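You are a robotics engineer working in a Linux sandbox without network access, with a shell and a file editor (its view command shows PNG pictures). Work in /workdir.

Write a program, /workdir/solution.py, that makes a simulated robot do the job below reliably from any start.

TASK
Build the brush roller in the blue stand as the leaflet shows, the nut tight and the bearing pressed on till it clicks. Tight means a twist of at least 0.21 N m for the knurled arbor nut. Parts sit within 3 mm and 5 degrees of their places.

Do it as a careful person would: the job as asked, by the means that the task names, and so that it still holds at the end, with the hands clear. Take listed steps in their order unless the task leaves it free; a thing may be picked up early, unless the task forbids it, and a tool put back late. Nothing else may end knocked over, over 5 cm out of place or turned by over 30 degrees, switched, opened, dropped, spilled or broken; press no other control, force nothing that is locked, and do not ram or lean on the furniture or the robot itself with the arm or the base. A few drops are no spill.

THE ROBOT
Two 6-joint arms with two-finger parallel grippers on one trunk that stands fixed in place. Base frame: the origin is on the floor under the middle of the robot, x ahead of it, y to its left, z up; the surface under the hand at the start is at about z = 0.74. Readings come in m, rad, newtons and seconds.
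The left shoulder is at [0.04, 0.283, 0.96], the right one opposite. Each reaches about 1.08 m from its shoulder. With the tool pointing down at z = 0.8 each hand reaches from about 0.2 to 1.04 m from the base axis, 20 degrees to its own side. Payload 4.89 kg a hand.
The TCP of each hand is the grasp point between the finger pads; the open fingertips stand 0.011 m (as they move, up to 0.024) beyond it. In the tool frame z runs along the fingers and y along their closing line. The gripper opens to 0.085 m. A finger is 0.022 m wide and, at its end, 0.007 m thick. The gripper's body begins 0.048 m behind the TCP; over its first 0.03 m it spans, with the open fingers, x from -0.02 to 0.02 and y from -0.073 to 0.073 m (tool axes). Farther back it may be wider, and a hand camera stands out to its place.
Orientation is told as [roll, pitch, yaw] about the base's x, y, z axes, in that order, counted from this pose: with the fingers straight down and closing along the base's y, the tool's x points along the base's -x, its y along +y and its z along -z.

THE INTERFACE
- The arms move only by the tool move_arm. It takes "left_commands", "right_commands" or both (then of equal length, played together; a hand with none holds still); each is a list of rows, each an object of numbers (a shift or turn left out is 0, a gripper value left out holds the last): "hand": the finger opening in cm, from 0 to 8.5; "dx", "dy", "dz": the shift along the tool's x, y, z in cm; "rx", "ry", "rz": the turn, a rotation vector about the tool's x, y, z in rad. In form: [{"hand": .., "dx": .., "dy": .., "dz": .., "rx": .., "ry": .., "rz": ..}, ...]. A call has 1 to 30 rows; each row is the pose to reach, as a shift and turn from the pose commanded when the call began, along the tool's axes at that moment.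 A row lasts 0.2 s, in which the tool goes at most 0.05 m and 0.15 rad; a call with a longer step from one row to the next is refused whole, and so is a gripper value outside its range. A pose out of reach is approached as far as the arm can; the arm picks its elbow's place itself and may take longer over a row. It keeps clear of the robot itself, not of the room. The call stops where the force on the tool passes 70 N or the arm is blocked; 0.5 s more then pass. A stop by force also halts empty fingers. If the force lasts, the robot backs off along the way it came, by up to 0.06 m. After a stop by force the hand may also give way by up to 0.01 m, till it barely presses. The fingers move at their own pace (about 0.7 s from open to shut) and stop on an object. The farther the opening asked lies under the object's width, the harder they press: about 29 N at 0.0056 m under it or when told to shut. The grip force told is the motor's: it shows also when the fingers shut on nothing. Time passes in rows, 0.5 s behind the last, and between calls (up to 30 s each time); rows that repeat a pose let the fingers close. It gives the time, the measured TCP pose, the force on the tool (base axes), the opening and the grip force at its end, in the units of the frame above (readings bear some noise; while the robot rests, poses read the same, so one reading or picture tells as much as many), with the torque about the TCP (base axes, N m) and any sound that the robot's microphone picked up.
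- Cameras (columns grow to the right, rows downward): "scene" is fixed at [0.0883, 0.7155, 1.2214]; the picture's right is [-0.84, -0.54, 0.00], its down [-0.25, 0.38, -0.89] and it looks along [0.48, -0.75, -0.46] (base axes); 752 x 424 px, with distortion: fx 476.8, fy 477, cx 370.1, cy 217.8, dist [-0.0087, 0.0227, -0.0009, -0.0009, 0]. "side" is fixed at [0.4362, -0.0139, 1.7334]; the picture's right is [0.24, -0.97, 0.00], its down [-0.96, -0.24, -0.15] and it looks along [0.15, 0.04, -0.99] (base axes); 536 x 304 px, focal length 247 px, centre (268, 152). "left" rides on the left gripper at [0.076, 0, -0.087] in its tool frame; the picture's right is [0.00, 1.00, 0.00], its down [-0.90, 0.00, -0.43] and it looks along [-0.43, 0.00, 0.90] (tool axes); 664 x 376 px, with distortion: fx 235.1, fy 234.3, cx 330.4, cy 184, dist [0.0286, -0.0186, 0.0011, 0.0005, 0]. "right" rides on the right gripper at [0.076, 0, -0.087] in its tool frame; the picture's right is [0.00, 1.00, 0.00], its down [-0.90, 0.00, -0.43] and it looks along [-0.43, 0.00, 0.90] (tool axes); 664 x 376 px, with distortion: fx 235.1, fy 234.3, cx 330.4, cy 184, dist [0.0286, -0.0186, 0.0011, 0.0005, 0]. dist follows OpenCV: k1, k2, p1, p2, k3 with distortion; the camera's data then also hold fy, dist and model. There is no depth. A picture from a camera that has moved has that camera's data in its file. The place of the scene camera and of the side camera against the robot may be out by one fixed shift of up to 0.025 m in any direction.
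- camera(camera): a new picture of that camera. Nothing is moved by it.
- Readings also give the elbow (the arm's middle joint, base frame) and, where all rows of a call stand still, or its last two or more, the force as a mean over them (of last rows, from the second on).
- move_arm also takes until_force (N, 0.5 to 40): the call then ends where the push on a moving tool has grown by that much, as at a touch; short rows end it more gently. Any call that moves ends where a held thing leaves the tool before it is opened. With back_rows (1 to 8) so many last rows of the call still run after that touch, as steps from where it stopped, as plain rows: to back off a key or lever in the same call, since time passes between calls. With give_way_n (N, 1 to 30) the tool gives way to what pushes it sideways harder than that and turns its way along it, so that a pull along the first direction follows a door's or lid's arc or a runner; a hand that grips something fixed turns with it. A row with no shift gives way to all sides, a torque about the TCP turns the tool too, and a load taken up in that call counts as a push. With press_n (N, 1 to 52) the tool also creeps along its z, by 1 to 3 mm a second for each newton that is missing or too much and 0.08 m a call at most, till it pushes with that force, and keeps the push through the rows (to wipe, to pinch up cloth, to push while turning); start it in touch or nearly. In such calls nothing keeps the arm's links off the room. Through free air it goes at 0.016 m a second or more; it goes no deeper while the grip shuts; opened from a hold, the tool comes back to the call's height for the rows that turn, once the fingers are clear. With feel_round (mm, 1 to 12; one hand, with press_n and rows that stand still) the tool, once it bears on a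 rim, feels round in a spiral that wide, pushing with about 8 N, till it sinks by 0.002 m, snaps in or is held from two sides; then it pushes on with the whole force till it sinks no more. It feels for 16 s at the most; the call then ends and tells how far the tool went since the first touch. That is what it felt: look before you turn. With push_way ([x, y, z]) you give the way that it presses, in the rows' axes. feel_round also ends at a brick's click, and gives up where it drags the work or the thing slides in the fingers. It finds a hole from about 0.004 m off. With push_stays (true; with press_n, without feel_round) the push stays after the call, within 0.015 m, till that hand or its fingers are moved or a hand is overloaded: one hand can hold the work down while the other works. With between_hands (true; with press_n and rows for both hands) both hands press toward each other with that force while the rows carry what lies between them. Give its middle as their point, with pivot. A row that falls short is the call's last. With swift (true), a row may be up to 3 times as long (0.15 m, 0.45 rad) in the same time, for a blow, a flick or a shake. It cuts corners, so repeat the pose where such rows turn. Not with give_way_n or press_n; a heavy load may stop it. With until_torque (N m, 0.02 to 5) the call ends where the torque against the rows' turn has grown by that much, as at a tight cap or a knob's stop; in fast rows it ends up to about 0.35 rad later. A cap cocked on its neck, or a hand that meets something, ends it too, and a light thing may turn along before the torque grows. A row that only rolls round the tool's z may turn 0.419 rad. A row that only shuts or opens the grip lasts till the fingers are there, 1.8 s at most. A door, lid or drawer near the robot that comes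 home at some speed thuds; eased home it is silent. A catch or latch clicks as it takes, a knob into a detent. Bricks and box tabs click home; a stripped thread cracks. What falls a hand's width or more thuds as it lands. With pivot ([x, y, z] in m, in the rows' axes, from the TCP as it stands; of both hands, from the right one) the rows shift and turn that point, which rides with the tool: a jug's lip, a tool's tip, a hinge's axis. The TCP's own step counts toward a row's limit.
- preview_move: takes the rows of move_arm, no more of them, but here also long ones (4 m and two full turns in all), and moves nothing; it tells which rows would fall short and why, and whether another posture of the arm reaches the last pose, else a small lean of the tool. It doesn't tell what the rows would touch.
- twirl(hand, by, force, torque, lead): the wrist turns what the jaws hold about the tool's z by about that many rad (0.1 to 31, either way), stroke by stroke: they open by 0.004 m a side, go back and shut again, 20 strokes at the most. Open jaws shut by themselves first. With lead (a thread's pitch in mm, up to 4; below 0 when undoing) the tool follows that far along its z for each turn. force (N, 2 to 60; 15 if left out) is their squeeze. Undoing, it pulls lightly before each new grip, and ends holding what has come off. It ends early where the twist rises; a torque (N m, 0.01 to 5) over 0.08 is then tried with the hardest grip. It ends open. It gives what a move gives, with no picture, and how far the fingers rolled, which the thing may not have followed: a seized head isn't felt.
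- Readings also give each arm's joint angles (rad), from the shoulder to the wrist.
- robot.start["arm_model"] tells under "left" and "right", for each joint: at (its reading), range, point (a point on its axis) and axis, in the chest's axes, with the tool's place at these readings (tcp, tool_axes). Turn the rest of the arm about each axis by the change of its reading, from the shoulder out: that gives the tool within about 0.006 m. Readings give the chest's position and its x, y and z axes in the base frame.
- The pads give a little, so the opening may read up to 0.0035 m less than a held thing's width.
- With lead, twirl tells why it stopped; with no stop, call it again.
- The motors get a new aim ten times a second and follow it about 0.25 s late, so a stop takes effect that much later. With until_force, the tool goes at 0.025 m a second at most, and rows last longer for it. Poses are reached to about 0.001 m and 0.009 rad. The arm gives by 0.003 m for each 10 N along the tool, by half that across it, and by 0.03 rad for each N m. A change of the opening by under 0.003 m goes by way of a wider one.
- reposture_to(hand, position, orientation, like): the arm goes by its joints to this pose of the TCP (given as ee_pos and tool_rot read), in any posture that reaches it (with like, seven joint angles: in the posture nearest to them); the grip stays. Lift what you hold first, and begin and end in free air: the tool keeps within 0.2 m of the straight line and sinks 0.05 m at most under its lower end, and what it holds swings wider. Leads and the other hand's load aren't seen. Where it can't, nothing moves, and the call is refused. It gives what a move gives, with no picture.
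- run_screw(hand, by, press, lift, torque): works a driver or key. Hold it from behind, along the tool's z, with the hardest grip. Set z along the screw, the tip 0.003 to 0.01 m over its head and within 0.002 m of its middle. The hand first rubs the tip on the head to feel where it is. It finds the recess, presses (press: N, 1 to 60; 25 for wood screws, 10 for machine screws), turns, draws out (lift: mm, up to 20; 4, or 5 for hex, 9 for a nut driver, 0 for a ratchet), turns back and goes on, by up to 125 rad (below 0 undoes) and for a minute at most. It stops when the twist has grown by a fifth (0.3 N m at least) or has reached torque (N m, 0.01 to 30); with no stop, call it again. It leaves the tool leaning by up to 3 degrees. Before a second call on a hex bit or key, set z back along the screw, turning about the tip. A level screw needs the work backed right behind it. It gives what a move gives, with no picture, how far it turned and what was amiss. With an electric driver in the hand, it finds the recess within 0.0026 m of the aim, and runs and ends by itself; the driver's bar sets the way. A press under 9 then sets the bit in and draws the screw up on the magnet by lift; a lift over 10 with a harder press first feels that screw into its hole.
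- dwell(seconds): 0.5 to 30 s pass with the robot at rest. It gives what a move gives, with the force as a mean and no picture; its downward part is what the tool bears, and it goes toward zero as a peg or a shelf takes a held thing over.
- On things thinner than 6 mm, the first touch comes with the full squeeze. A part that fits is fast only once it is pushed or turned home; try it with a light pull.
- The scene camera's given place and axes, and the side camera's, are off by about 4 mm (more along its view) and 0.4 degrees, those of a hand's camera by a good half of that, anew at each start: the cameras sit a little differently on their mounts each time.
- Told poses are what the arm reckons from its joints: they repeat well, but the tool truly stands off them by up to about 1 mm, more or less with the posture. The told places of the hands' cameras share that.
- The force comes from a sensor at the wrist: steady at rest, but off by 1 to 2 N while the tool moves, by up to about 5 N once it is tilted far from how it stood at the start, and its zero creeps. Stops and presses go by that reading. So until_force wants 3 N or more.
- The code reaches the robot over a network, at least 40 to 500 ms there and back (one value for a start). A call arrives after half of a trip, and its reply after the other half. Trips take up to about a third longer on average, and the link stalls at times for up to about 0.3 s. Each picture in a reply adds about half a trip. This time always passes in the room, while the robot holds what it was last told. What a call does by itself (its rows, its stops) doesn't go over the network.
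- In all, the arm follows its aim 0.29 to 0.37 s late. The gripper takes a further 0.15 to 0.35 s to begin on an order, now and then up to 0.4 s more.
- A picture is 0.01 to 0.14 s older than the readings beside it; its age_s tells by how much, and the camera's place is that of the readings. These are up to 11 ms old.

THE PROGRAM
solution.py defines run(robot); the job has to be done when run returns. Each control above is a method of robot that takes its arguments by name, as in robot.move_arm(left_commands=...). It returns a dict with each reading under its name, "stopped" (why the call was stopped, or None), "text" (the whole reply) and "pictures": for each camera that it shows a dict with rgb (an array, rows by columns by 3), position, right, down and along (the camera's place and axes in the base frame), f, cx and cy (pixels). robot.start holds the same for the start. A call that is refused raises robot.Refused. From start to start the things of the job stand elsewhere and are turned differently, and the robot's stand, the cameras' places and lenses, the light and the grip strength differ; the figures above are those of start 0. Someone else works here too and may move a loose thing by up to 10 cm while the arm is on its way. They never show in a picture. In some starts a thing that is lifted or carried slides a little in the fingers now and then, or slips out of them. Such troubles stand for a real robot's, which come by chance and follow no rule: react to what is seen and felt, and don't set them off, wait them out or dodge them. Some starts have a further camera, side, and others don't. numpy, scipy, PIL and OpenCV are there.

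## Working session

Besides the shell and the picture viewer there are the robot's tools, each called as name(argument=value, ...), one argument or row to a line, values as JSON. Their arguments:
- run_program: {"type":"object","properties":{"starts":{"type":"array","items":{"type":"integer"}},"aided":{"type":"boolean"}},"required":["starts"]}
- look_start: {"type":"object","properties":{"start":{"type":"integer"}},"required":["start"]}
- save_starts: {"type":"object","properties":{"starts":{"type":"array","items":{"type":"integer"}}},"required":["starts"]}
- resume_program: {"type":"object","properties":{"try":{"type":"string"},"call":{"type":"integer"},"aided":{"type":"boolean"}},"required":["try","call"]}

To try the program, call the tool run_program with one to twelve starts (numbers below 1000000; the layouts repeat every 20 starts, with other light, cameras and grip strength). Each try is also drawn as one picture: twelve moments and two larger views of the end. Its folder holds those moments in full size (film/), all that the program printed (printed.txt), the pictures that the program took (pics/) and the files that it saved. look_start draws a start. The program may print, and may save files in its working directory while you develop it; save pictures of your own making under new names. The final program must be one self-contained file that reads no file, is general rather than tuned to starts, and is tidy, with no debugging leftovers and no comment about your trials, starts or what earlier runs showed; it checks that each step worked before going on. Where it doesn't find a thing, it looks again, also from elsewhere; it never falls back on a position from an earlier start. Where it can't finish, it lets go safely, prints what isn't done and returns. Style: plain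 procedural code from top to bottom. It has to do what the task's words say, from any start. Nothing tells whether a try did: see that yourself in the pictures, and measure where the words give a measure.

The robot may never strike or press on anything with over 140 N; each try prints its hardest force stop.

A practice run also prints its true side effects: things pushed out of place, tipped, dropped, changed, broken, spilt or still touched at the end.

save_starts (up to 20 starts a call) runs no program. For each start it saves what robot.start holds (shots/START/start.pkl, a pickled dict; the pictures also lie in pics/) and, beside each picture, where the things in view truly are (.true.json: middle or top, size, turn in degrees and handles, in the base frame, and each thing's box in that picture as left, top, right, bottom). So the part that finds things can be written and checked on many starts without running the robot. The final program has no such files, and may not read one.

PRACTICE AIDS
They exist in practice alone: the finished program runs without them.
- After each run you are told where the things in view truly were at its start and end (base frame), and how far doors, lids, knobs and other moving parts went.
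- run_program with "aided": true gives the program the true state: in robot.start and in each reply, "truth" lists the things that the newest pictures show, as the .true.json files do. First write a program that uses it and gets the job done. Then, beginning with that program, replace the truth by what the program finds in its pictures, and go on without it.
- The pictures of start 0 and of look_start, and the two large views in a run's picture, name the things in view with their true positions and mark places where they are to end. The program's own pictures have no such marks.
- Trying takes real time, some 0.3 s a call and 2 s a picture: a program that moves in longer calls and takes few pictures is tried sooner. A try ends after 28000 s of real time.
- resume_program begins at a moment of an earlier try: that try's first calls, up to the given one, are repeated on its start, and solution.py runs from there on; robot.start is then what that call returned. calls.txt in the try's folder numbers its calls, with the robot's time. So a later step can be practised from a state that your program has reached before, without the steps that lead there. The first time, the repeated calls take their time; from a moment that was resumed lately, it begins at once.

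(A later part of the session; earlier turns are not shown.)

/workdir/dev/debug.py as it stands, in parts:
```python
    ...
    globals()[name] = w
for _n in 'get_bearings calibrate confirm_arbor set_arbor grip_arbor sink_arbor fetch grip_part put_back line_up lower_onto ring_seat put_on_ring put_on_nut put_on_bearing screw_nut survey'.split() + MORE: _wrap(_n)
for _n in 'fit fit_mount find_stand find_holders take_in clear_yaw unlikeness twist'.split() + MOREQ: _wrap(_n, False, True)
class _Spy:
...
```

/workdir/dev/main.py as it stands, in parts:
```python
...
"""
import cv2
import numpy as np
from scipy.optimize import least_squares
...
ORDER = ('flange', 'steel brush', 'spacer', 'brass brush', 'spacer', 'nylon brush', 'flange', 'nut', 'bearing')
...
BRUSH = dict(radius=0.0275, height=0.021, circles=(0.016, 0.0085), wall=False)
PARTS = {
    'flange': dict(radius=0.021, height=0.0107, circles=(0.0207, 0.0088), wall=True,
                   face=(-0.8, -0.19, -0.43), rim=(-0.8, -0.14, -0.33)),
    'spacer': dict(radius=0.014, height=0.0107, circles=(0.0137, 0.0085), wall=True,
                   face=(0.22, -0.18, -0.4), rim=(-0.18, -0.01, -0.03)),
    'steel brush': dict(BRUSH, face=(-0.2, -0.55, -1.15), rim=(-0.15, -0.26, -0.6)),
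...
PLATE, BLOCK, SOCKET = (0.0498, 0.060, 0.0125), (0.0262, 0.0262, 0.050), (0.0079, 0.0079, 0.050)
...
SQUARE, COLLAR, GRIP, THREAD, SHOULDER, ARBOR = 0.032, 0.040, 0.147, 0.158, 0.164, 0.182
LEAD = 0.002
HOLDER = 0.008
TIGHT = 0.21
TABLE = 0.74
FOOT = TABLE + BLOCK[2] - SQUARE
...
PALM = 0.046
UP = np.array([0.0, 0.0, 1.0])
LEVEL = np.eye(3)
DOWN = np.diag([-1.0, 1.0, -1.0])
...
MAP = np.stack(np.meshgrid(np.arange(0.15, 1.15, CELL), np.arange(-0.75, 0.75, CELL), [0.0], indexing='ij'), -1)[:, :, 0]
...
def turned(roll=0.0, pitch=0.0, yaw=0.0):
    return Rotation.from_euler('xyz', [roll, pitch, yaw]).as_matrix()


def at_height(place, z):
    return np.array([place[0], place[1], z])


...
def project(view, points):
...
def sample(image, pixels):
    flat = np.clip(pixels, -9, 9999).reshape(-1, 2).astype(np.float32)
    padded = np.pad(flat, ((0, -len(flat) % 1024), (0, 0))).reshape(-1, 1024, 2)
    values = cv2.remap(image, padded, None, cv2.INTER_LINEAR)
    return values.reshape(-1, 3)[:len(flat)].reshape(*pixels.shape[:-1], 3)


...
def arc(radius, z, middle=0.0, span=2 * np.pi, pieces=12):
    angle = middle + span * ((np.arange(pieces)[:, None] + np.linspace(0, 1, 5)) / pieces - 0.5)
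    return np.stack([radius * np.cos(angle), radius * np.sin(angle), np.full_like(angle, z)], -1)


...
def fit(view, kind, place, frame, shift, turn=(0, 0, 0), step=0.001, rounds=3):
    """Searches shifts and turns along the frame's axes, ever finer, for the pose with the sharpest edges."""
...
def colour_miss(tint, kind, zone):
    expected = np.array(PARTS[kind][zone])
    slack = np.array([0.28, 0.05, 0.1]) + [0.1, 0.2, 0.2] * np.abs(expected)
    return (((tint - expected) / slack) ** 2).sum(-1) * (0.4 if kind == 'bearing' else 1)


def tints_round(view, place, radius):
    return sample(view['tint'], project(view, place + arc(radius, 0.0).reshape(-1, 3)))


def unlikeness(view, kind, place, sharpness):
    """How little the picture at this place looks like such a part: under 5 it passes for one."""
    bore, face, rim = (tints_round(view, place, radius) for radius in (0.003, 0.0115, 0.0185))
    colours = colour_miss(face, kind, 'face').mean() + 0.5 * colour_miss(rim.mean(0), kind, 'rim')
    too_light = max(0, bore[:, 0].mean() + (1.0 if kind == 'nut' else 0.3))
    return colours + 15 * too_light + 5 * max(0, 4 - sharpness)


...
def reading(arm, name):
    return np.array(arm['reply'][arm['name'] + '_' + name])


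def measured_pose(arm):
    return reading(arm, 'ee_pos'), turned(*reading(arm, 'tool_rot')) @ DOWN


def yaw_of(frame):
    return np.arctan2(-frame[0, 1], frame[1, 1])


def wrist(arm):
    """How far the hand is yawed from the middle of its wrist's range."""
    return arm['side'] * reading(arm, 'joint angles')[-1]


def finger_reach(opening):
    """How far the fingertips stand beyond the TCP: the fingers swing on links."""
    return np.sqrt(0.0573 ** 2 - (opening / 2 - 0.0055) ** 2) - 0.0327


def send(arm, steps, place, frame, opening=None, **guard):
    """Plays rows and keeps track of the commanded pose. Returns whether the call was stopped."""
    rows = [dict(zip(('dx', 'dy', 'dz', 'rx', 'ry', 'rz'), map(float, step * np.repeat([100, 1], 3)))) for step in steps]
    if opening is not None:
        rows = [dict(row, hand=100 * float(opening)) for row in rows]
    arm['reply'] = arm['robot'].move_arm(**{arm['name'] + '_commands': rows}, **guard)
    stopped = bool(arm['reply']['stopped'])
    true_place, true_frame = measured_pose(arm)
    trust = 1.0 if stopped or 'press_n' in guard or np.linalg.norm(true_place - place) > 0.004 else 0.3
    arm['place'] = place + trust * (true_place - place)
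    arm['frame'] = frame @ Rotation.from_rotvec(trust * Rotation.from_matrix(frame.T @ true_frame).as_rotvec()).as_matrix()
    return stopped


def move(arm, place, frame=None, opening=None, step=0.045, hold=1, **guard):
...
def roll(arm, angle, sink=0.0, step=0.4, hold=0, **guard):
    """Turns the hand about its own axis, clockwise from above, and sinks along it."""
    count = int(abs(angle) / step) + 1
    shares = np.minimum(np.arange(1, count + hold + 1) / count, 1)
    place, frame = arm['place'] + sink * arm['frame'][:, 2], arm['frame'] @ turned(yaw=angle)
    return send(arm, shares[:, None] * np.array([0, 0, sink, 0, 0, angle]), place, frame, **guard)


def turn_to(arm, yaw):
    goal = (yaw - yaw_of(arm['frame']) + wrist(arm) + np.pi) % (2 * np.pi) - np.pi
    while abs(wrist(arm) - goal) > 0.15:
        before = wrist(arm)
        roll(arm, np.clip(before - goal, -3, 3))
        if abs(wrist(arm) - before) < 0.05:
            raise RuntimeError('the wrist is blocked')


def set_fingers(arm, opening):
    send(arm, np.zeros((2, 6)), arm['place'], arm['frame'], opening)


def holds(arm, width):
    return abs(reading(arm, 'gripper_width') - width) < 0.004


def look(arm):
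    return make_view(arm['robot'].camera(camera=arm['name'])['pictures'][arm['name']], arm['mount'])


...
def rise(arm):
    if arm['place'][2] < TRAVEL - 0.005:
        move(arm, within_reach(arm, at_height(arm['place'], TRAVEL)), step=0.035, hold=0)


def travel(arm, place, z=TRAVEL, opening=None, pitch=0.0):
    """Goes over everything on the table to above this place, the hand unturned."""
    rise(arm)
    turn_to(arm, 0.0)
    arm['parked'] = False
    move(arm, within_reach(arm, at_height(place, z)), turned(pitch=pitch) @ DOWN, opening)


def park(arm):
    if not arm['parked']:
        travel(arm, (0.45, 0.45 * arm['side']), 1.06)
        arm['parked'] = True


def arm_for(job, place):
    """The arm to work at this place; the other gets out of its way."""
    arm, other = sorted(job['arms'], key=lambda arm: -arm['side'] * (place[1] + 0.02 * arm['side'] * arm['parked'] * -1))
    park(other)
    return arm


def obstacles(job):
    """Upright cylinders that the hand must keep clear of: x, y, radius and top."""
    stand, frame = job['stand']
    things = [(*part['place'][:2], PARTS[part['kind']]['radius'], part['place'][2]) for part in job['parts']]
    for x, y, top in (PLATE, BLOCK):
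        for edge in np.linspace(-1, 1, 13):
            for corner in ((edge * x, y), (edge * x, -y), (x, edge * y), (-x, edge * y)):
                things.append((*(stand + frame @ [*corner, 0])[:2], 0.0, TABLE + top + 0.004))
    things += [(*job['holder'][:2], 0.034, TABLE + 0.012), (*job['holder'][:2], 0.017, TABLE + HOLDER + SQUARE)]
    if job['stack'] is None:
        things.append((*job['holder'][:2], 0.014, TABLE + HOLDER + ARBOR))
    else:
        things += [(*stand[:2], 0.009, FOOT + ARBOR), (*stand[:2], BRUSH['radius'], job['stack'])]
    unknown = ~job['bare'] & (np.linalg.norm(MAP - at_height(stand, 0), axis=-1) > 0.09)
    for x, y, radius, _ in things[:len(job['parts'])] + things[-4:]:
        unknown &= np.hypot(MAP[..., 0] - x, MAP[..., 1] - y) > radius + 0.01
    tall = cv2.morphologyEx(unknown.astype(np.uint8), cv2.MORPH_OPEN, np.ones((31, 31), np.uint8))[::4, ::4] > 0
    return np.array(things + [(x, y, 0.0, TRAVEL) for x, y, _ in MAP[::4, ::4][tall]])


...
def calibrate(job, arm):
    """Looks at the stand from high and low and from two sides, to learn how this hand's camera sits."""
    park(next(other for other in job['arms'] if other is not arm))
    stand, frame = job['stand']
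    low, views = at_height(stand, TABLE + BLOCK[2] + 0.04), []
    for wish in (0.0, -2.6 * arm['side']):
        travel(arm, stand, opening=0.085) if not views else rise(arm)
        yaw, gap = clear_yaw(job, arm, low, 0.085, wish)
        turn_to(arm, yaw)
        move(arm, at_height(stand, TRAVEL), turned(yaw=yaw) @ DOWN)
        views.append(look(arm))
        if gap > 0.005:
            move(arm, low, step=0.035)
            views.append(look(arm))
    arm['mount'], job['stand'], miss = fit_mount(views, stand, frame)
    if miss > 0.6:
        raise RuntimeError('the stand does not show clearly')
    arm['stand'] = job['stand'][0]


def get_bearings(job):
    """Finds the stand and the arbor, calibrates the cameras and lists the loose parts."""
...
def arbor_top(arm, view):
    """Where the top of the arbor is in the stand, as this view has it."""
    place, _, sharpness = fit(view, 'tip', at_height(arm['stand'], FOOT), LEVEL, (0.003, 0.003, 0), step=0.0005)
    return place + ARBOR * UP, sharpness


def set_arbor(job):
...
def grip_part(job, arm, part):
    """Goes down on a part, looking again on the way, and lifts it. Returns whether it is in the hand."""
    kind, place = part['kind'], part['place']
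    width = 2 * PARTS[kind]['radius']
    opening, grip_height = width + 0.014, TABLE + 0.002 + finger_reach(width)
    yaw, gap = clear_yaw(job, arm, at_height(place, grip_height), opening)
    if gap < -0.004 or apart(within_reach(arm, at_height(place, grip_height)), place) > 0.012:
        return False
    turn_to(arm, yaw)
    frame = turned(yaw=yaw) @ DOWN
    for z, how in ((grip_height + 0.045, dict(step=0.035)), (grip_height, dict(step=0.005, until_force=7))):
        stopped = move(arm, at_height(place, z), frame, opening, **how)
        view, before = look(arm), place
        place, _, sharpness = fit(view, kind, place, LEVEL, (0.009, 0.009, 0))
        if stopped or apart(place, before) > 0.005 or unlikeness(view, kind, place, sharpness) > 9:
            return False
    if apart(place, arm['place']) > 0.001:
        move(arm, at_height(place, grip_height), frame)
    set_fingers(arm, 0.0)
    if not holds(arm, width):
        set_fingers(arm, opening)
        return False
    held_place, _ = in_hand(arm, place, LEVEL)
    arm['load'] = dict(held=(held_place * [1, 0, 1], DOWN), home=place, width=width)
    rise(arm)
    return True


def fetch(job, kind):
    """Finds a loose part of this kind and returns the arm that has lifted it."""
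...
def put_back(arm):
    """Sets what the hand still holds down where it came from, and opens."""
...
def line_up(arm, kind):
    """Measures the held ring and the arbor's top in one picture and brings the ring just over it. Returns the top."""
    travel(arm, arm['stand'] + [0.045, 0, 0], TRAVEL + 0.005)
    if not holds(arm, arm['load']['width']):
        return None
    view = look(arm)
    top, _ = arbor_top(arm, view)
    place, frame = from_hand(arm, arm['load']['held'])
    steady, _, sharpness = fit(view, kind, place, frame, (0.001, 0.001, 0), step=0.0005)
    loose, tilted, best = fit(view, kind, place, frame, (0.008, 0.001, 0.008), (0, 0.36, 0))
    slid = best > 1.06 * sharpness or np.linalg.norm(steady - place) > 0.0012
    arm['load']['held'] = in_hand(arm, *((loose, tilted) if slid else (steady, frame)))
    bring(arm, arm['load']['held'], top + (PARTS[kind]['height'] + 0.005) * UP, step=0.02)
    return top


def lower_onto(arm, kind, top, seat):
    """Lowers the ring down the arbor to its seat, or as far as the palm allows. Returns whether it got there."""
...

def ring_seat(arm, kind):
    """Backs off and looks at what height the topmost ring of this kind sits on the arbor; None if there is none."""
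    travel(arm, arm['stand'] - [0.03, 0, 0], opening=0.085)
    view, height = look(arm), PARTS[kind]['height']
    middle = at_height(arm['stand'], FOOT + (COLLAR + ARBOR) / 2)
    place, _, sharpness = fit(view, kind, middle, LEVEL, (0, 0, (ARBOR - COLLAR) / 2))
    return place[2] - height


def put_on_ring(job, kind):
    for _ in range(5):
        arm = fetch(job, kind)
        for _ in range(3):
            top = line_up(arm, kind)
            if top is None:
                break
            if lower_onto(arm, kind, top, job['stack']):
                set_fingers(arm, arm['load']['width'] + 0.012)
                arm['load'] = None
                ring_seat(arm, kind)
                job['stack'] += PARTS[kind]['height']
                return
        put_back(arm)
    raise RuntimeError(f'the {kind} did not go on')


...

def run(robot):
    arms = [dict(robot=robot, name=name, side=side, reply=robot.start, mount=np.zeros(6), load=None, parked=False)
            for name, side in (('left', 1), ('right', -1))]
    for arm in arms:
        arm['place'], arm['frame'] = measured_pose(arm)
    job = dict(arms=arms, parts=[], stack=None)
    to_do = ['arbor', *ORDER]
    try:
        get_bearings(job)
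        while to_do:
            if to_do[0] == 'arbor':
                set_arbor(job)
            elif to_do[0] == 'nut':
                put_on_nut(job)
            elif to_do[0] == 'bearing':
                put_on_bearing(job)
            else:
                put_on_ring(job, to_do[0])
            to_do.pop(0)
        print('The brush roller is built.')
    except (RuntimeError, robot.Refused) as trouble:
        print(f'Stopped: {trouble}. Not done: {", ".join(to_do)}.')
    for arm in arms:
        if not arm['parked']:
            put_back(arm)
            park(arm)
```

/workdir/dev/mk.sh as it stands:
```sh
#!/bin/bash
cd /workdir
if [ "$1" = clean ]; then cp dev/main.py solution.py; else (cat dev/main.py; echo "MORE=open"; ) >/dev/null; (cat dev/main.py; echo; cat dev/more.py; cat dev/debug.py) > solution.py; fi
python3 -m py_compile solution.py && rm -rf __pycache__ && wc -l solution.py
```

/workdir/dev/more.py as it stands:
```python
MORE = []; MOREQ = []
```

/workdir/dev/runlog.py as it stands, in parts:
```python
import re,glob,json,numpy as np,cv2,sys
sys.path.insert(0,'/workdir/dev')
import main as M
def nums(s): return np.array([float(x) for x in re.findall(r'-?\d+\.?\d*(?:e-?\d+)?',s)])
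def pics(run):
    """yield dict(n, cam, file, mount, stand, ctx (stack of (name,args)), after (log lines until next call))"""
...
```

View /tmp/m.png

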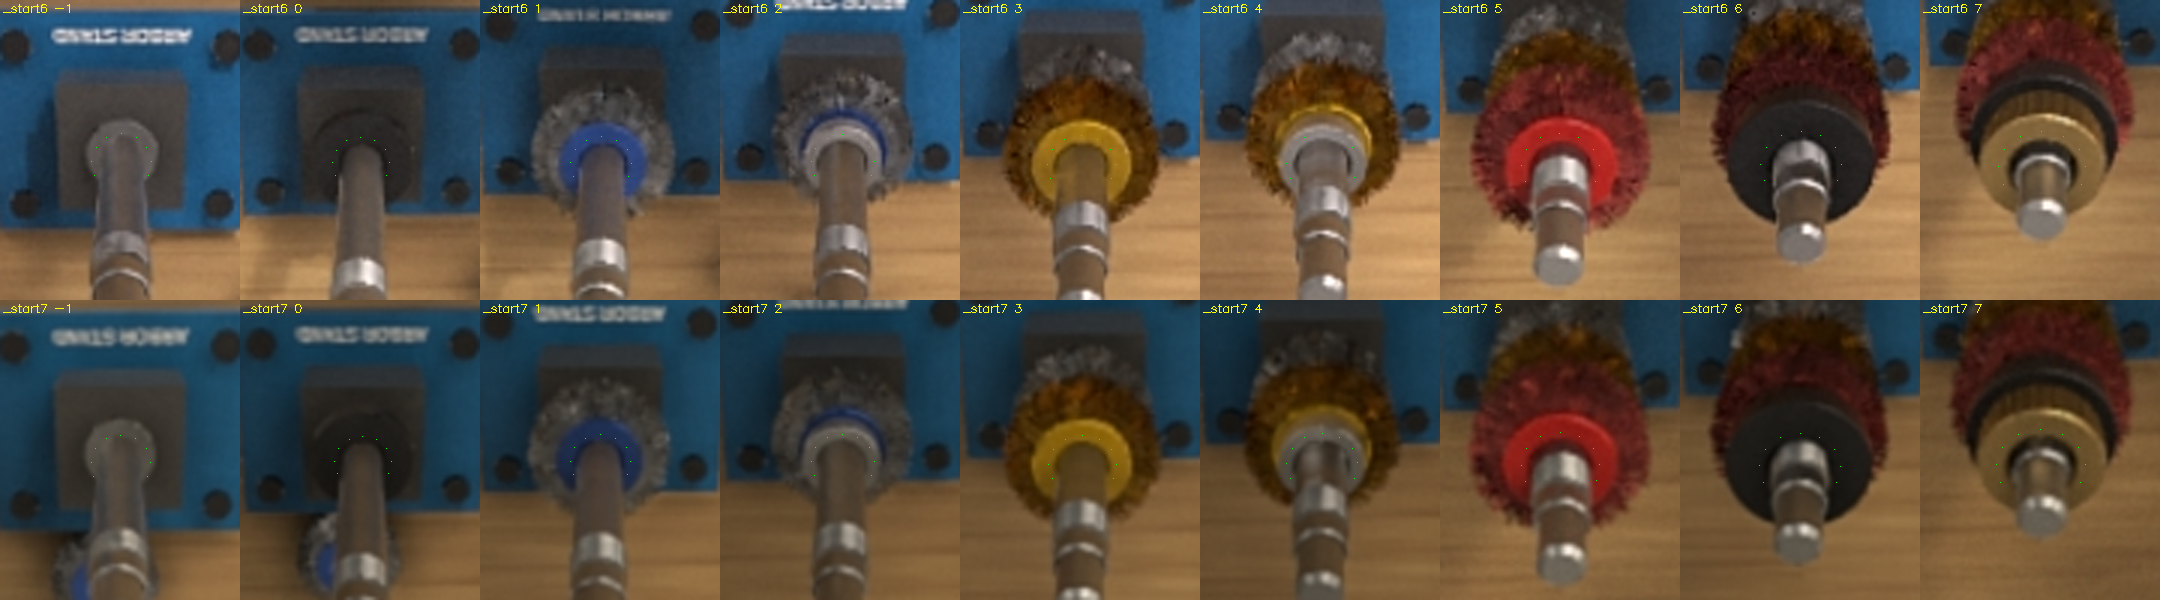

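```bash
cd /workdir && cp dev/main.py dev/v2.py && python3 - <<'EOF'
import re
s=open('dev/main.py').read()
def rep(a,b):
    global s
    assert s.count(a)==1,(s.count(a),a)
    s=s.replace(a,b)
rep('''def tints_round(view, place, radius):
    return sample(view['tint'], project(view, place + arc(radius, 0.0).reshape(-1, 3)))
''','''def tints_round(view, place, radius, middle=0.0, span=2 * np.pi):
    """The tints along an arc; near the camera over a wider band, so that they blur as they do from afar."""
    band = 0.0055 * np.sqrt(max(0, 1 - (np.linalg.norm(view['eye'] - place) / 0.25) ** 2))
    points = [arc(radius + off, 0.0, middle, span).reshape(-1, 3) for off in np.linspace(-band, band, 7)]
    return sample(view['tint'], project(view, place + np.array(points))).mean(0)
''')
rep('''    stopped = bool(arm['reply']['stopped'])
''','''    stopped = bool(arm['reply']['stopped'])
    arm['clicked'] |= bool(re.search(r'heard.*(snap|click)', arm['reply']['text']))
''')
rep('import cv2\n','import re\n\nimport cv2\n')
rep('''    while abs(wrist(arm) - goal) > 0.15:
        before = wrist(arm)
        roll(arm, np.clip(before - goal, -3, 3))
        if abs(wrist(arm) - before) < 0.05:
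            raise RuntimeError('the wrist is blocked')
''','''    for _ in range(5):
        if abs(wrist(arm) - goal) < 0.15:
            return
        roll(arm, np.clip(wrist(arm) - goal, -3, 3))
    raise RuntimeError('the wrist is blocked')
''')
rep("-arm['side'] * (place[1] + 0.02 * arm['side'] * arm['parked'] * -1))","0.02 * arm['parked'] - arm['side'] * place[1])")
a=s.index("    stand, frame = job['stand']\n    things = [(*part"); b=s.index("    tall = cv2.morphologyEx")
s=s[:a]+'''    stand, frame = job['stand']
    things = [(*part['place'][:2], PARTS[part['kind']]['radius'], part['place'][2]) for part in job['parts']]
    things += [(*job['holder'][:2], 0.034, TABLE + 0.012), (*job['holder'][:2], 0.017, TABLE + HOLDER + SQUARE)]
    if job['stack'] is None:
        things.append((*job['holder'][:2], 0.014, TABLE + HOLDER + ARBOR))
    else:
        things += [(*stand[:2], 0.009, FOOT + ARBOR), (*stand[:2], BRUSH['radius'], job['stack'])]
    unknown = ~job['bare']
    for x, y, radius, _ in things + [(*stand[:2], 0.08, 0)]:
        unknown &= np.hypot(MAP[..., 0] - x, MAP[..., 1] - y) > radius + 0.01
    for x, y, top in (PLATE, BLOCK):
        for edge in np.linspace(-1, 1, 13):
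            for corner in ((edge * x, y), (edge * x, -y), (x, edge * y), (-x, edge * y)):
                things.append((*(stand + frame @ [*corner, 0])[:2], 0.0, TABLE + top + 0.004))
'''+s[b:]
rep('''    for wish in (0.0, -2.6 * arm['side']):
        travel(arm, stand, opening=0.085) if not views else rise(arm)
''','''    travel(arm, stand, opening=0.085)
    for wish in (0.0, -2.6 * arm['side']):
        rise(arm)
''')
rep("unlikeness(view, kind, place, sharpness) > 9","unlikeness(view, kind, place, sharpness) > 12")
a=s.index("def ring_seat("); b=s.index("def run(robot)")
s=s[:a]+'''def thread_on(arm, kind, seat):
    """Lets the held ring go on the arbor and says so. One that won't go on is put back, one that got away is left."""
    for _ in range(3):
        top = line_up(arm, kind)
        if top is None:
            break
        if lower_onto(arm, kind, top, seat):
            set_fingers(arm, arm['load']['width'] + 0.012)
            arm['load'] = None
            return True
    put_back(arm)
    return False


def shows_on_arbor(arm, kind, seat):
    """Backs off and looks whether a ring of this kind lies on the arbor at this height."""
    travel(arm, arm['stand'] - [0.03, 0, 0], opening=0.085)
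    view, expected = look(arm), at_height(arm['stand'], seat + PARTS[kind]['height'])
    arm['top'] = arbor_top(arm, view)
    place, _, sharpness = fit(view, kind, expected, LEVEL, (0, 0, 0.006))
    face = tints_round(view, expected, 0.0115, np.pi, 4.0)
    if kind == 'flange' and face[:, 0].mean() > -0.55 or kind == 'bearing' and sharpness < 3.5:
        return False
    return colour_miss(face, kind, 'face').mean() < 8 and place[2] < expected[2] + 0.005


def press_down(arm, shaft, lowest, force):
    """Straddles the arbor with the fingertips and pushes what sits on it down, at most to this height."""
    opening = shaft + 0.004
    travel(arm, arm['top'], opening=opening)
    goal = max(lowest + finger_reach(opening), arm['top'][2] - PALM)
    move(arm, at_height(arm['top'], goal), step=0.003, until_force=force)


def put_on(job, kind, seat):
    """Gets a ring of this kind onto the arbor and down to this height. Returns the arm that did it."""
    for _ in range(5):
        arm = fetch(job, kind)
        went_on = thread_on(arm, kind, seat)
        if shows_on_arbor(arm, kind, seat):
            return arm
        if went_on:
            press_down(arm, 0.016, seat + PARTS[kind]['height'], 8)
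            if shows_on_arbor(arm, kind, seat):
                return arm
            raise RuntimeError(f'the {kind} does not sit in its place')
    raise RuntimeError(f'the {kind} did not go on')


# ---------------------------------------------------------------- the nut and the bearing

def regrip_nut(arm, z, wrist_goal):
    """Lets go of the nut, turns the wrist back, centres the hand on the arbor and grips. Returns the idle torque."""
    set_fingers(arm, 0.045)
    roll(arm, wrist(arm) - wrist_goal)
    move(arm, at_height(arm['top'], z), turned(yaw=yaw_of(arm['frame'])) @ DOWN, step=0.015, hold=0)
    idle = reading(arm, 'ft_torque')[2]
    set_fingers(arm, 0.0)
    if not holds(arm, 2 * PARTS['nut']['radius']):
        raise RuntimeError('the nut is not where it should be on the arbor')
    return idle


def screw_nut(arm, seat):
    """Runs the nut down stroke by stroke, then tightens it in small steps. Returns the highest twist."""
    above_seat = 0.0025 + finger_reach(2 * PARTS['nut']['radius'])
    z, lowest = FOOT + THREAD + above_seat, seat + above_seat
    travel(arm, arm['top'], opening=0.045)
    idle = []
    for _ in range(14):
        idle.append(regrip_nut(arm, z, 2.4))
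        sink = min(LEAD * 4.8 / (2 * np.pi), z - lowest)
        z -= sink
        if roll(arm, 4.8, sink, until_torque=0.1) and z < lowest + LEAD:
            break
    highest = 0.0
    for _ in range(3):
        idle.append(regrip_nut(arm, lowest, 1.0))
        for _ in range(12):
            roll(arm, 0.09, hold=2)
            twist = reading(arm, 'ft_torque')[2] - np.mean(idle)
            highest = max(highest, twist)
            if twist > 1.6 * TIGHT:
                arm['reply'] = arm['robot'].dwell(seconds=1.0)
                if reading(arm, 'ft_torque')[2] - np.mean(idle) > 1.1 * TIGHT:
                    return highest
    return highest


def put_on_nut(job):
    arm = put_on(job, 'nut', FOOT + THREAD)
    twist = screw_nut(arm, job['stack'])
    set_fingers(arm, 0.048)
    if twist < 1.25 * TIGHT or not shows_on_arbor(arm, 'nut', job['stack']):
        raise RuntimeError('the nut did not get tight')


def put_on_bearing(job):
    seat = FOOT + SHOULDER
    for arm in job['arms']:
        arm['clicked'] = False
    arm = put_on(job, 'bearing', seat)
    for force in (15, 25, 40):
        if not arm['clicked']:
            press_down(arm, 0.012, seat + PARTS['bearing']['height'] - 0.015, force)
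    if not arm['clicked'] or not shows_on_arbor(arm, 'bearing', seat):
        raise RuntimeError('the bearing did not click on')


def build(job, step):
    if step == 'arbor':
        get_bearings(job)
        set_arbor(job)
    elif step == 'bearing':
        put_on_bearing(job)
    else:
        if step == 'nut':
            put_on_nut(job)
        else:
            put_on(job, step, job['stack'])
        job['stack'] += PARTS[step]['height']


def run(robot):
    arms = [dict(robot=robot, name=name, side=side, reply=robot.start, mount=np.zeros(6), load=None, parked=False, clicked=False)
            for name, side in (('left', 1), ('right', -1))]
    for arm in arms:
        arm['place'], arm['frame'] = measured_pose(arm)
    job = dict(arms=arms, parts=[], stack=None)
    to_do = ['arbor', *ORDER]
    try:
        while to_do:
            build(job, to_do[0])
            to_do.pop(0)
        print('The brush roller is built.')
    except (RuntimeError, robot.Refused) as trouble:
        print(f'Stopped: {trouble}. Not done: {", ".join(to_do)}.')
    for arm in arms:
        try:
            if arm['load']:
                put_back(arm)
            park(arm)
        except (RuntimeError, robot.Refused) as trouble:
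            print(f'The {arm["name"]} hand could not be parked: {trouble}.')
'''
rep('''    place, _, sharpness = fit(view, 'tip', at_height(arm['stand'], FOOT), LEVEL, (0.003, 0.003, 0), step=0.0005)
    return place + ARBOR * UP, sharpness
''','''    return fit(view, 'tip', at_height(arm['stand'], FOOT), LEVEL, (0.003, 0.003, 0), step=0.0005)[0] + ARBOR * UP
''')
rep("    top, _ = arbor_top(arm, view)\n","    top = arbor_top(arm, view)\n")
open('dev/main.py','w').write(s)
d=open('dev/debug.py').read()
d=d.replace('lower_onto ring_seat put_on_ring','lower_onto thread_on shows_on_arbor press_down put_on').replace("unlikeness twist'","unlikeness'")
d=d.replace("e[:230]","e[:330]")
open('dev/debug.py','w').write(d)
EOF
cat > dev/t_close.py <<'EOF'
import sys; sys.path.insert(0,'/workdir/dev')
from runlog import *; from show import *
np.set_printoptions(precision=2,suppress=True,linewidth=200)
for run in sys.argv[1:]:
    nb=0
    for p in pics(run):
        a=[x for x in p['after'] if x.startswith('unlikeness')]
        if p['ctx'][-1].startswith('grip_part') and a:
            m=re.match(r'unlikeness \(([a-z ]+) \[(.*)\]\) -> (.*)',a[0]); kind=m[1]; pl=nums(m[2])/1000
            nb+=kind=='bearing'
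            if nb>2: continue
            v=view(p); sh=M.fit(v,kind,pl,M.LEVEL,(0,0,0))[2]
            print(run,p['n'],f'{kind:12s} d {np.linalg.norm(v["eye"]-pl):.2f} old {float(m[3]):5.1f} new {M.unlikeness(v,kind,pl,sh):5.1f} sh {sh:.1f}',*[M.tints_round(v,pl,r).mean(0) for r in (.003,.0115,.0185)])
EOF
python3 dev/t_close.py 013_start6 013_start7
```

```text
013_start6 70 flange       d 0.17 old   2.7 new   2.6 sh 3.5 [-1.43  0.02  0.03] [-0.9  -0.16 -0.38] [-0.72 -0.14 -0.33]
013_start6 72 flange       d 0.13 old   5.2 new   5.3 sh 3.1 [-1.82  0.05 -0.05] [-0.94 -0.15 -0.36] [-0.69 -0.13 -0.31]
013_start6 88 steel brush  d 0.15 old   1.0 new   1.8 sh 5.4 [-1.61 -0.58 -1.37] [-0.42 -0.63 -1.3 ] [-0.32 -0.33 -0.73]
013_start6 90 steel brush  d 0.12 old   0.9 new   1.1 sh 5.1 [-0.99 -0.58 -1.3 ] [-0.33 -0.59 -1.24] [-0.23 -0.34 -0.73]
013_start6 108 spacer       d 0.17 old   0.3 new   1.0 sh 6.3 [-0.73 -0.01 -0.07] [ 0.01 -0.14 -0.35] [-0.08 -0.01 -0.05]
013_start6 110 spacer       d 0.13 old   0.5 new   1.2 sh 6.0 [-0.4  -0.04 -0.12] [ 0.09 -0.13 -0.31] [-0.12 -0.03 -0.09]
013_start6 127 brass brush  d 0.16 old   1.1 new   1.7 sh 6.6 [-1.4   0.15  1.56] [-0.19  0.04  1.14] [-0.63  0.13  1.13]
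013_start6 129 brass brush  d 0.12 old   0.7 new   2.0 sh 6.0 [-1.19  0.1   1.65] [-0.19  0.04  1.1 ] [-0.46  0.11  1.01]
013_start6 145 spacer       d 0.17 old   0.2 new   1.1 sh 6.5 [-0.67 -0.02 -0.1 ] [ 0.   -0.14 -0.34] [-0.07 -0.01 -0.05]
013_start6 147 spacer       d 0.13 old   0.4 new   1.6 sh 6.0 [-0.36 -0.05 -0.13] [ 0.05 -0.13 -0.32] [-0.18 -0.04 -0.11]
013_start6 164 nylon brush  d 0.15 old   0.5 new   1.1 sh 4.9 [-1.7   0.8   0.45] [-0.61  0.99  0.27] [-0.76  0.77  0.14]
013_start6 166 nylon brush  d 0.12 old   0.6 new   1.4 sh 4.3 [-1.69  1.1   0.58] [-0.69  0.97  0.26] [-0.74  0.74  0.14]
013_start6 183 flange       d 0.17 old   0.7 new   0.5 sh 4.4 [-0.83 -0.01 -0.05] [-0.98 -0.16 -0.4 ] [-0.82 -0.13 -0.34]
013_start6 185 flange       d 0.13 old   1.4 new   1.1 sh 3.9 [-0.76 -0.02 -0.07] [-0.83 -0.16 -0.39] [-0.73 -0.14 -0.35]
013_start6 201 nut          d 0.16 old   0.3 new   2.0 sh 5.2 [-1.35  0.06  0.12] [-0.31  0.01  0.11] [-0.18  0.02  0.05]
013_start6 203 nut          d 0.12 old   0.9 new   2.6 sh 5.2 [-0.97  0.1   0.23] [-0.25  0.02  0.11] [-0.26  0.01  0.05]
013_start6 372 bearing      d 0.17 old  13.2 new   0.4 sh 6.0 [-0.84 -0.03 -0.08] [0.08 0.13 0.01] [-0.05 -0.02 -0.09]
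013_start6 378 bearing      d 0.17 old  12.7 new   0.4 sh 6.1 [-0.82 -0.03 -0.09] [0.09 0.13 0.  ] [-0.04 -0.02 -0.09]
013_start7 69 flange       d 0.17 old   3.3 new   3.1 sh 3.5 [-1.15  0.01  0.02] [-0.96 -0.17 -0.39] [-0.79 -0.14 -0.33]
013_start7 71 flange       d 0.13 old   6.1 new   6.2 sh 2.9 [-1.33  0.04  0.03] [-0.94 -0.15 -0.37] [-0.77 -0.13 -0.32]
013_start7 89 steel brush  d 0.16 old   0.9 new   0.9 sh 4.4 [-1.62 -0.09 -0.74] [-0.3  -0.48 -1.08] [-0.12 -0.3  -0.63]
013_start7 91 steel brush  d 0.12 old   2.4 new   1.5 sh 4.1 [-1.36 -0.23 -0.99] [-0.2  -0.44 -1.06] [-0.01 -0.32 -0.69]
013_start7 109 spacer       d 0.17 old   0.4 new   0.7 sh 5.0 [-0.71 -0.03 -0.06] [ 0.05 -0.16 -0.36] [-0.08 -0.02 -0.05]
013_start7 111 spacer       d 0.13 old   0.5 new   1.5 sh 5.2 [-0.51 -0.04 -0.08] [ 0.03 -0.14 -0.32] [-0.22 -0.04 -0.09]
013_start7 127 brass brush  d 0.16 old   1.5 new   1.9 sh 5.5 [-1.24  0.15  1.17] [-0.11  0.06  1.15] [-0.56  0.14  1.17]
013_start7 129 brass brush  d 0.12 old   1.2 new   2.6 sh 4.8 [-1.14  0.12  1.44] [-0.19  0.06  1.13] [-0.47  0.12  1.07]
013_start7 153 spacer       d 0.17 old   0.4 new   0.7 sh 5.4 [-0.72 -0.03 -0.08] [ 0.04 -0.15 -0.36] [-0.09 -0.01 -0.05]
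013_start7 155 spacer       d 0.13 old   0.4 new   1.5 sh 5.4 [-0.48 -0.05 -0.11] [ 0.02 -0.14 -0.32] [-0.22 -0.04 -0.09]
013_start7 172 nylon brush  d 0.15 old   1.2 new   2.2 sh 4.8 [-1.65  1.06  0.54] [-0.6   1.09  0.34] [-0.71  0.77  0.15]
013_start7 174 nylon brush  d 0.12 old   1.2 new   2.2 sh 4.2 [-1.47  1.29  0.6 ] [-0.57  1.05  0.32] [-0.56  0.72  0.13]
013_start7 191 flange       d 0.17 old   1.5 new   1.0 sh 3.9 [-0.81 -0.01 -0.02] [-0.96 -0.17 -0.4 ] [-0.83 -0.14 -0.34]
013_start7 193 flange       d 0.13 old   4.5 new   4.0 sh 3.3 [-0.79 -0.02 -0.03] [-0.89 -0.17 -0.39] [-0.78 -0.14 -0.34]
013_start7 209 nut          d 0.16 old   0.3 new   2.1 sh 4.2 [-1.23  0.06  0.16] [-0.28  0.01  0.14] [-0.17  0.01  0.06]
013_start7 211 nut          d 0.12 old   1.0 new   3.0 sh 4.3 [-0.95  0.13  0.38] [-0.18  0.02  0.16] [-0.27  0.02  0.1 ]
013_start7 329 bearing      d 0.17 old  12.4 new   0.7 sh 5.2 [-0.88 -0.02 -0.01] [ 0.16  0.12 -0.02] [-0.04 -0.03 -0.1 ]
013_start7 335 bearing      d 0.17 old  11.9 new   0.6 sh 5.4 [-0.86 -0.02 -0.03] [ 0.16  0.12 -0.02] [-0.04 -0.03 -0.1 ]
```

```bash
cd /workdir && python3 - <<'EOF'
s=open('dev/main.py').read()
def rep(a,b):
    global s
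    assert s.count(a)==1,(s.count(a),a)
    s=s.replace(a,b)
rep('band = 0.0055','band = 0.0042')
rep('''    place, _, sharpness = fit(view, kind, expected, LEVEL, (0, 0, 0.006))
    face = tints_round(view, expected, 0.0115, np.pi, 4.0)
    if kind == 'flange' and face[:, 0].mean() > -0.55 or kind == 'bearing' and sharpness < 3.5:
        return False
    return colour_miss(face, kind, 'face').mean() < 8 and place[2] < expected[2] + 0.005
''','''    too_high = fit(view, kind, expected, LEVEL, (0, 0, 0.007))[0][2] > expected[2] + 0.006
    face = tints_round(view, expected, 0.0115, np.pi, 4.0)
    brightness, redness, _ = face.mean(0)
    unlike_bare_steel = {'flange': brightness < -0.55, 'bearing': redness > 0.1}.get(kind, True)
    return colour_miss(face, kind, 'face').mean() < 10 and unlike_bare_steel and not too_high
''')
open('dev/main.py','w').write(s)
EOF
sed -i 's/t=M.sample(v\[.tint.\],M.project(v,pl+M.arc(0.0115,0,np.pi,4.0).reshape(-1,3)))/t=M.tints_round(v,pl,0.0115,np.pi,4.0)/; s/c.startswith(.ring_seat.)/c.startswith(("ring_seat","shows_on"))/' dev/t_seat.py
python3 dev/t_close.py 013_start6 013_start7 | awk '{print $3,$4,$(NF-20),$0}' | grep -o "0.._start.* sh [0-9.]*" | awk '{printf "%s ", $(NF-2)} END {print ""}'; python3 dev/t_seat.py 013_start6 013_start7; sed -i 's/MOREQ = \[\]/MOREQ = []/' dev/more.py; dev/mk.sh; python3 -m pyflakes dev/main.py
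```

```text
2.4 4.9 1.0 0.8 0.2 0.2 0.6 1.2 0.3 0.4 0.6 0.6 0.4 1.0 0.9 1.4 0.4 0.3 2.9 5.9 0.4 1.3 0.2 0.4 1.0 1.5 0.2 0.4 1.5 1.6 0.9 3.9 0.9 1.4 0.3 0.3 
013_start6 -1                                                                    | flange       [-0.2  -0.2  -0.45] miss    2.9 dz   1.3 sh 1.7
013_start6 0 flange       [-0.94 -0.2  -0.45] miss    0.2 dz   1.3 sh 2.2 | steel brush  [-0.84 -0.18 -0.44] miss   15.3 dz   2.8 sh 2.7
013_start6 1 steel brush  [-0.29 -0.63 -1.27] miss    0.5 dz  -2.0 sh 3.3 | spacer       [-0.39 -0.5  -1.11] miss   36.8 dz  -2.4 sh 2.6
013_start6 2 spacer       [ 0.08 -0.2  -0.45] miss    0.5 dz  -2.0 sh 4.1 | brass brush  [-0.26 -0.13 -0.33] miss   29.0 dz  -4.9 sh 2.5
013_start6 3 brass brush  [-0.38  0.04  1.01] miss    2.5 dz  -1.9 sh 4.1 | spacer       [-0.51  0.04  0.78] miss   56.3 dz   4.1 sh 3.0
013_start6 4 spacer       [-0.   -0.19 -0.41] miss    0.7 dz  -1.2 sh 4.1 | nylon brush  [-0.29 -0.05 -0.12] miss   27.9 dz  -6.6 sh 3.4
013_start6 5 nylon brush  [-0.59  1.13  0.28] miss    1.4 dz  -2.2 sh 4.4 | flange       [-0.56  0.76  0.07] miss  134.3 dz  -2.0 sh 4.4
013_start6 6 flange       [-1.19 -0.19 -0.45] miss    1.3 dz   1.0 sh 4.8 | nut          [-0.85 -0.18 -0.42] miss   35.0 dz   5.8 sh 3.4
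013_start6 7 nut          [-0.23 -0.02  0.05] miss    0.4 dz  -0.4 sh 4.7 | bearing      [-0.2  -0.05 -0.07] miss    4.9 dz  -5.2 sh 2.9
013_start7 -1                                                                    | flange       [-0.19 -0.2  -0.43] miss    3.0 dz   7.3 sh 1.6
013_start7 0 flange       [-1.06 -0.19 -0.44] miss    0.6 dz   2.0 sh 2.3 | steel brush  [-0.89 -0.17 -0.41] miss   16.8 dz   2.2 sh 2.2
013_start7 1 steel brush  [-0.54 -0.6  -1.24] miss    1.6 dz  -0.8 sh 2.7 | spacer       [-0.6  -0.44 -1.02] miss   32.9 dz  -4.6 sh 2.3
013_start7 2 spacer       [ 0.07 -0.21 -0.46] miss    0.6 dz  -1.9 sh 3.2 | brass brush  [-0.23 -0.14 -0.33] miss   29.9 dz  -5.2 sh 2.3
013_start7 3 brass brush  [-0.34  0.04  1.24] miss    2.8 dz  -2.6 sh 3.9 | spacer       [-0.47  0.04  0.91] miss   65.8 dz  -1.6 sh 2.8
013_start7 4 spacer       [ 0.06 -0.19 -0.42] miss    0.4 dz  -2.1 sh 3.2 | nylon brush  [-0.29 -0.05 -0.1 ] miss   28.4 dz  -6.9 sh 3.0
013_start7 5 nylon brush  [-0.64  1.11  0.31] miss    1.8 dz  -3.4 sh 4.0 | flange       [-0.53  0.67  0.05] miss  115.3 dz  -3.2 sh 4.0
013_start7 6 flange       [-1.1  -0.19 -0.44] miss    0.8 dz   0.1 sh 4.2 | nut          [-0.78 -0.18 -0.41] miss   34.0 dz  -0.7 sh 3.1
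013_start7 7 nut          [-0.28 -0.02  0.07] miss    0.5 dz  -1.9 sh 3.9 | bearing      [-0.15 -0.04 -0.06] miss    4.6 dz  -6.0 sh 2.6
962 solution.py
python3.13: No module named pyflakes
```

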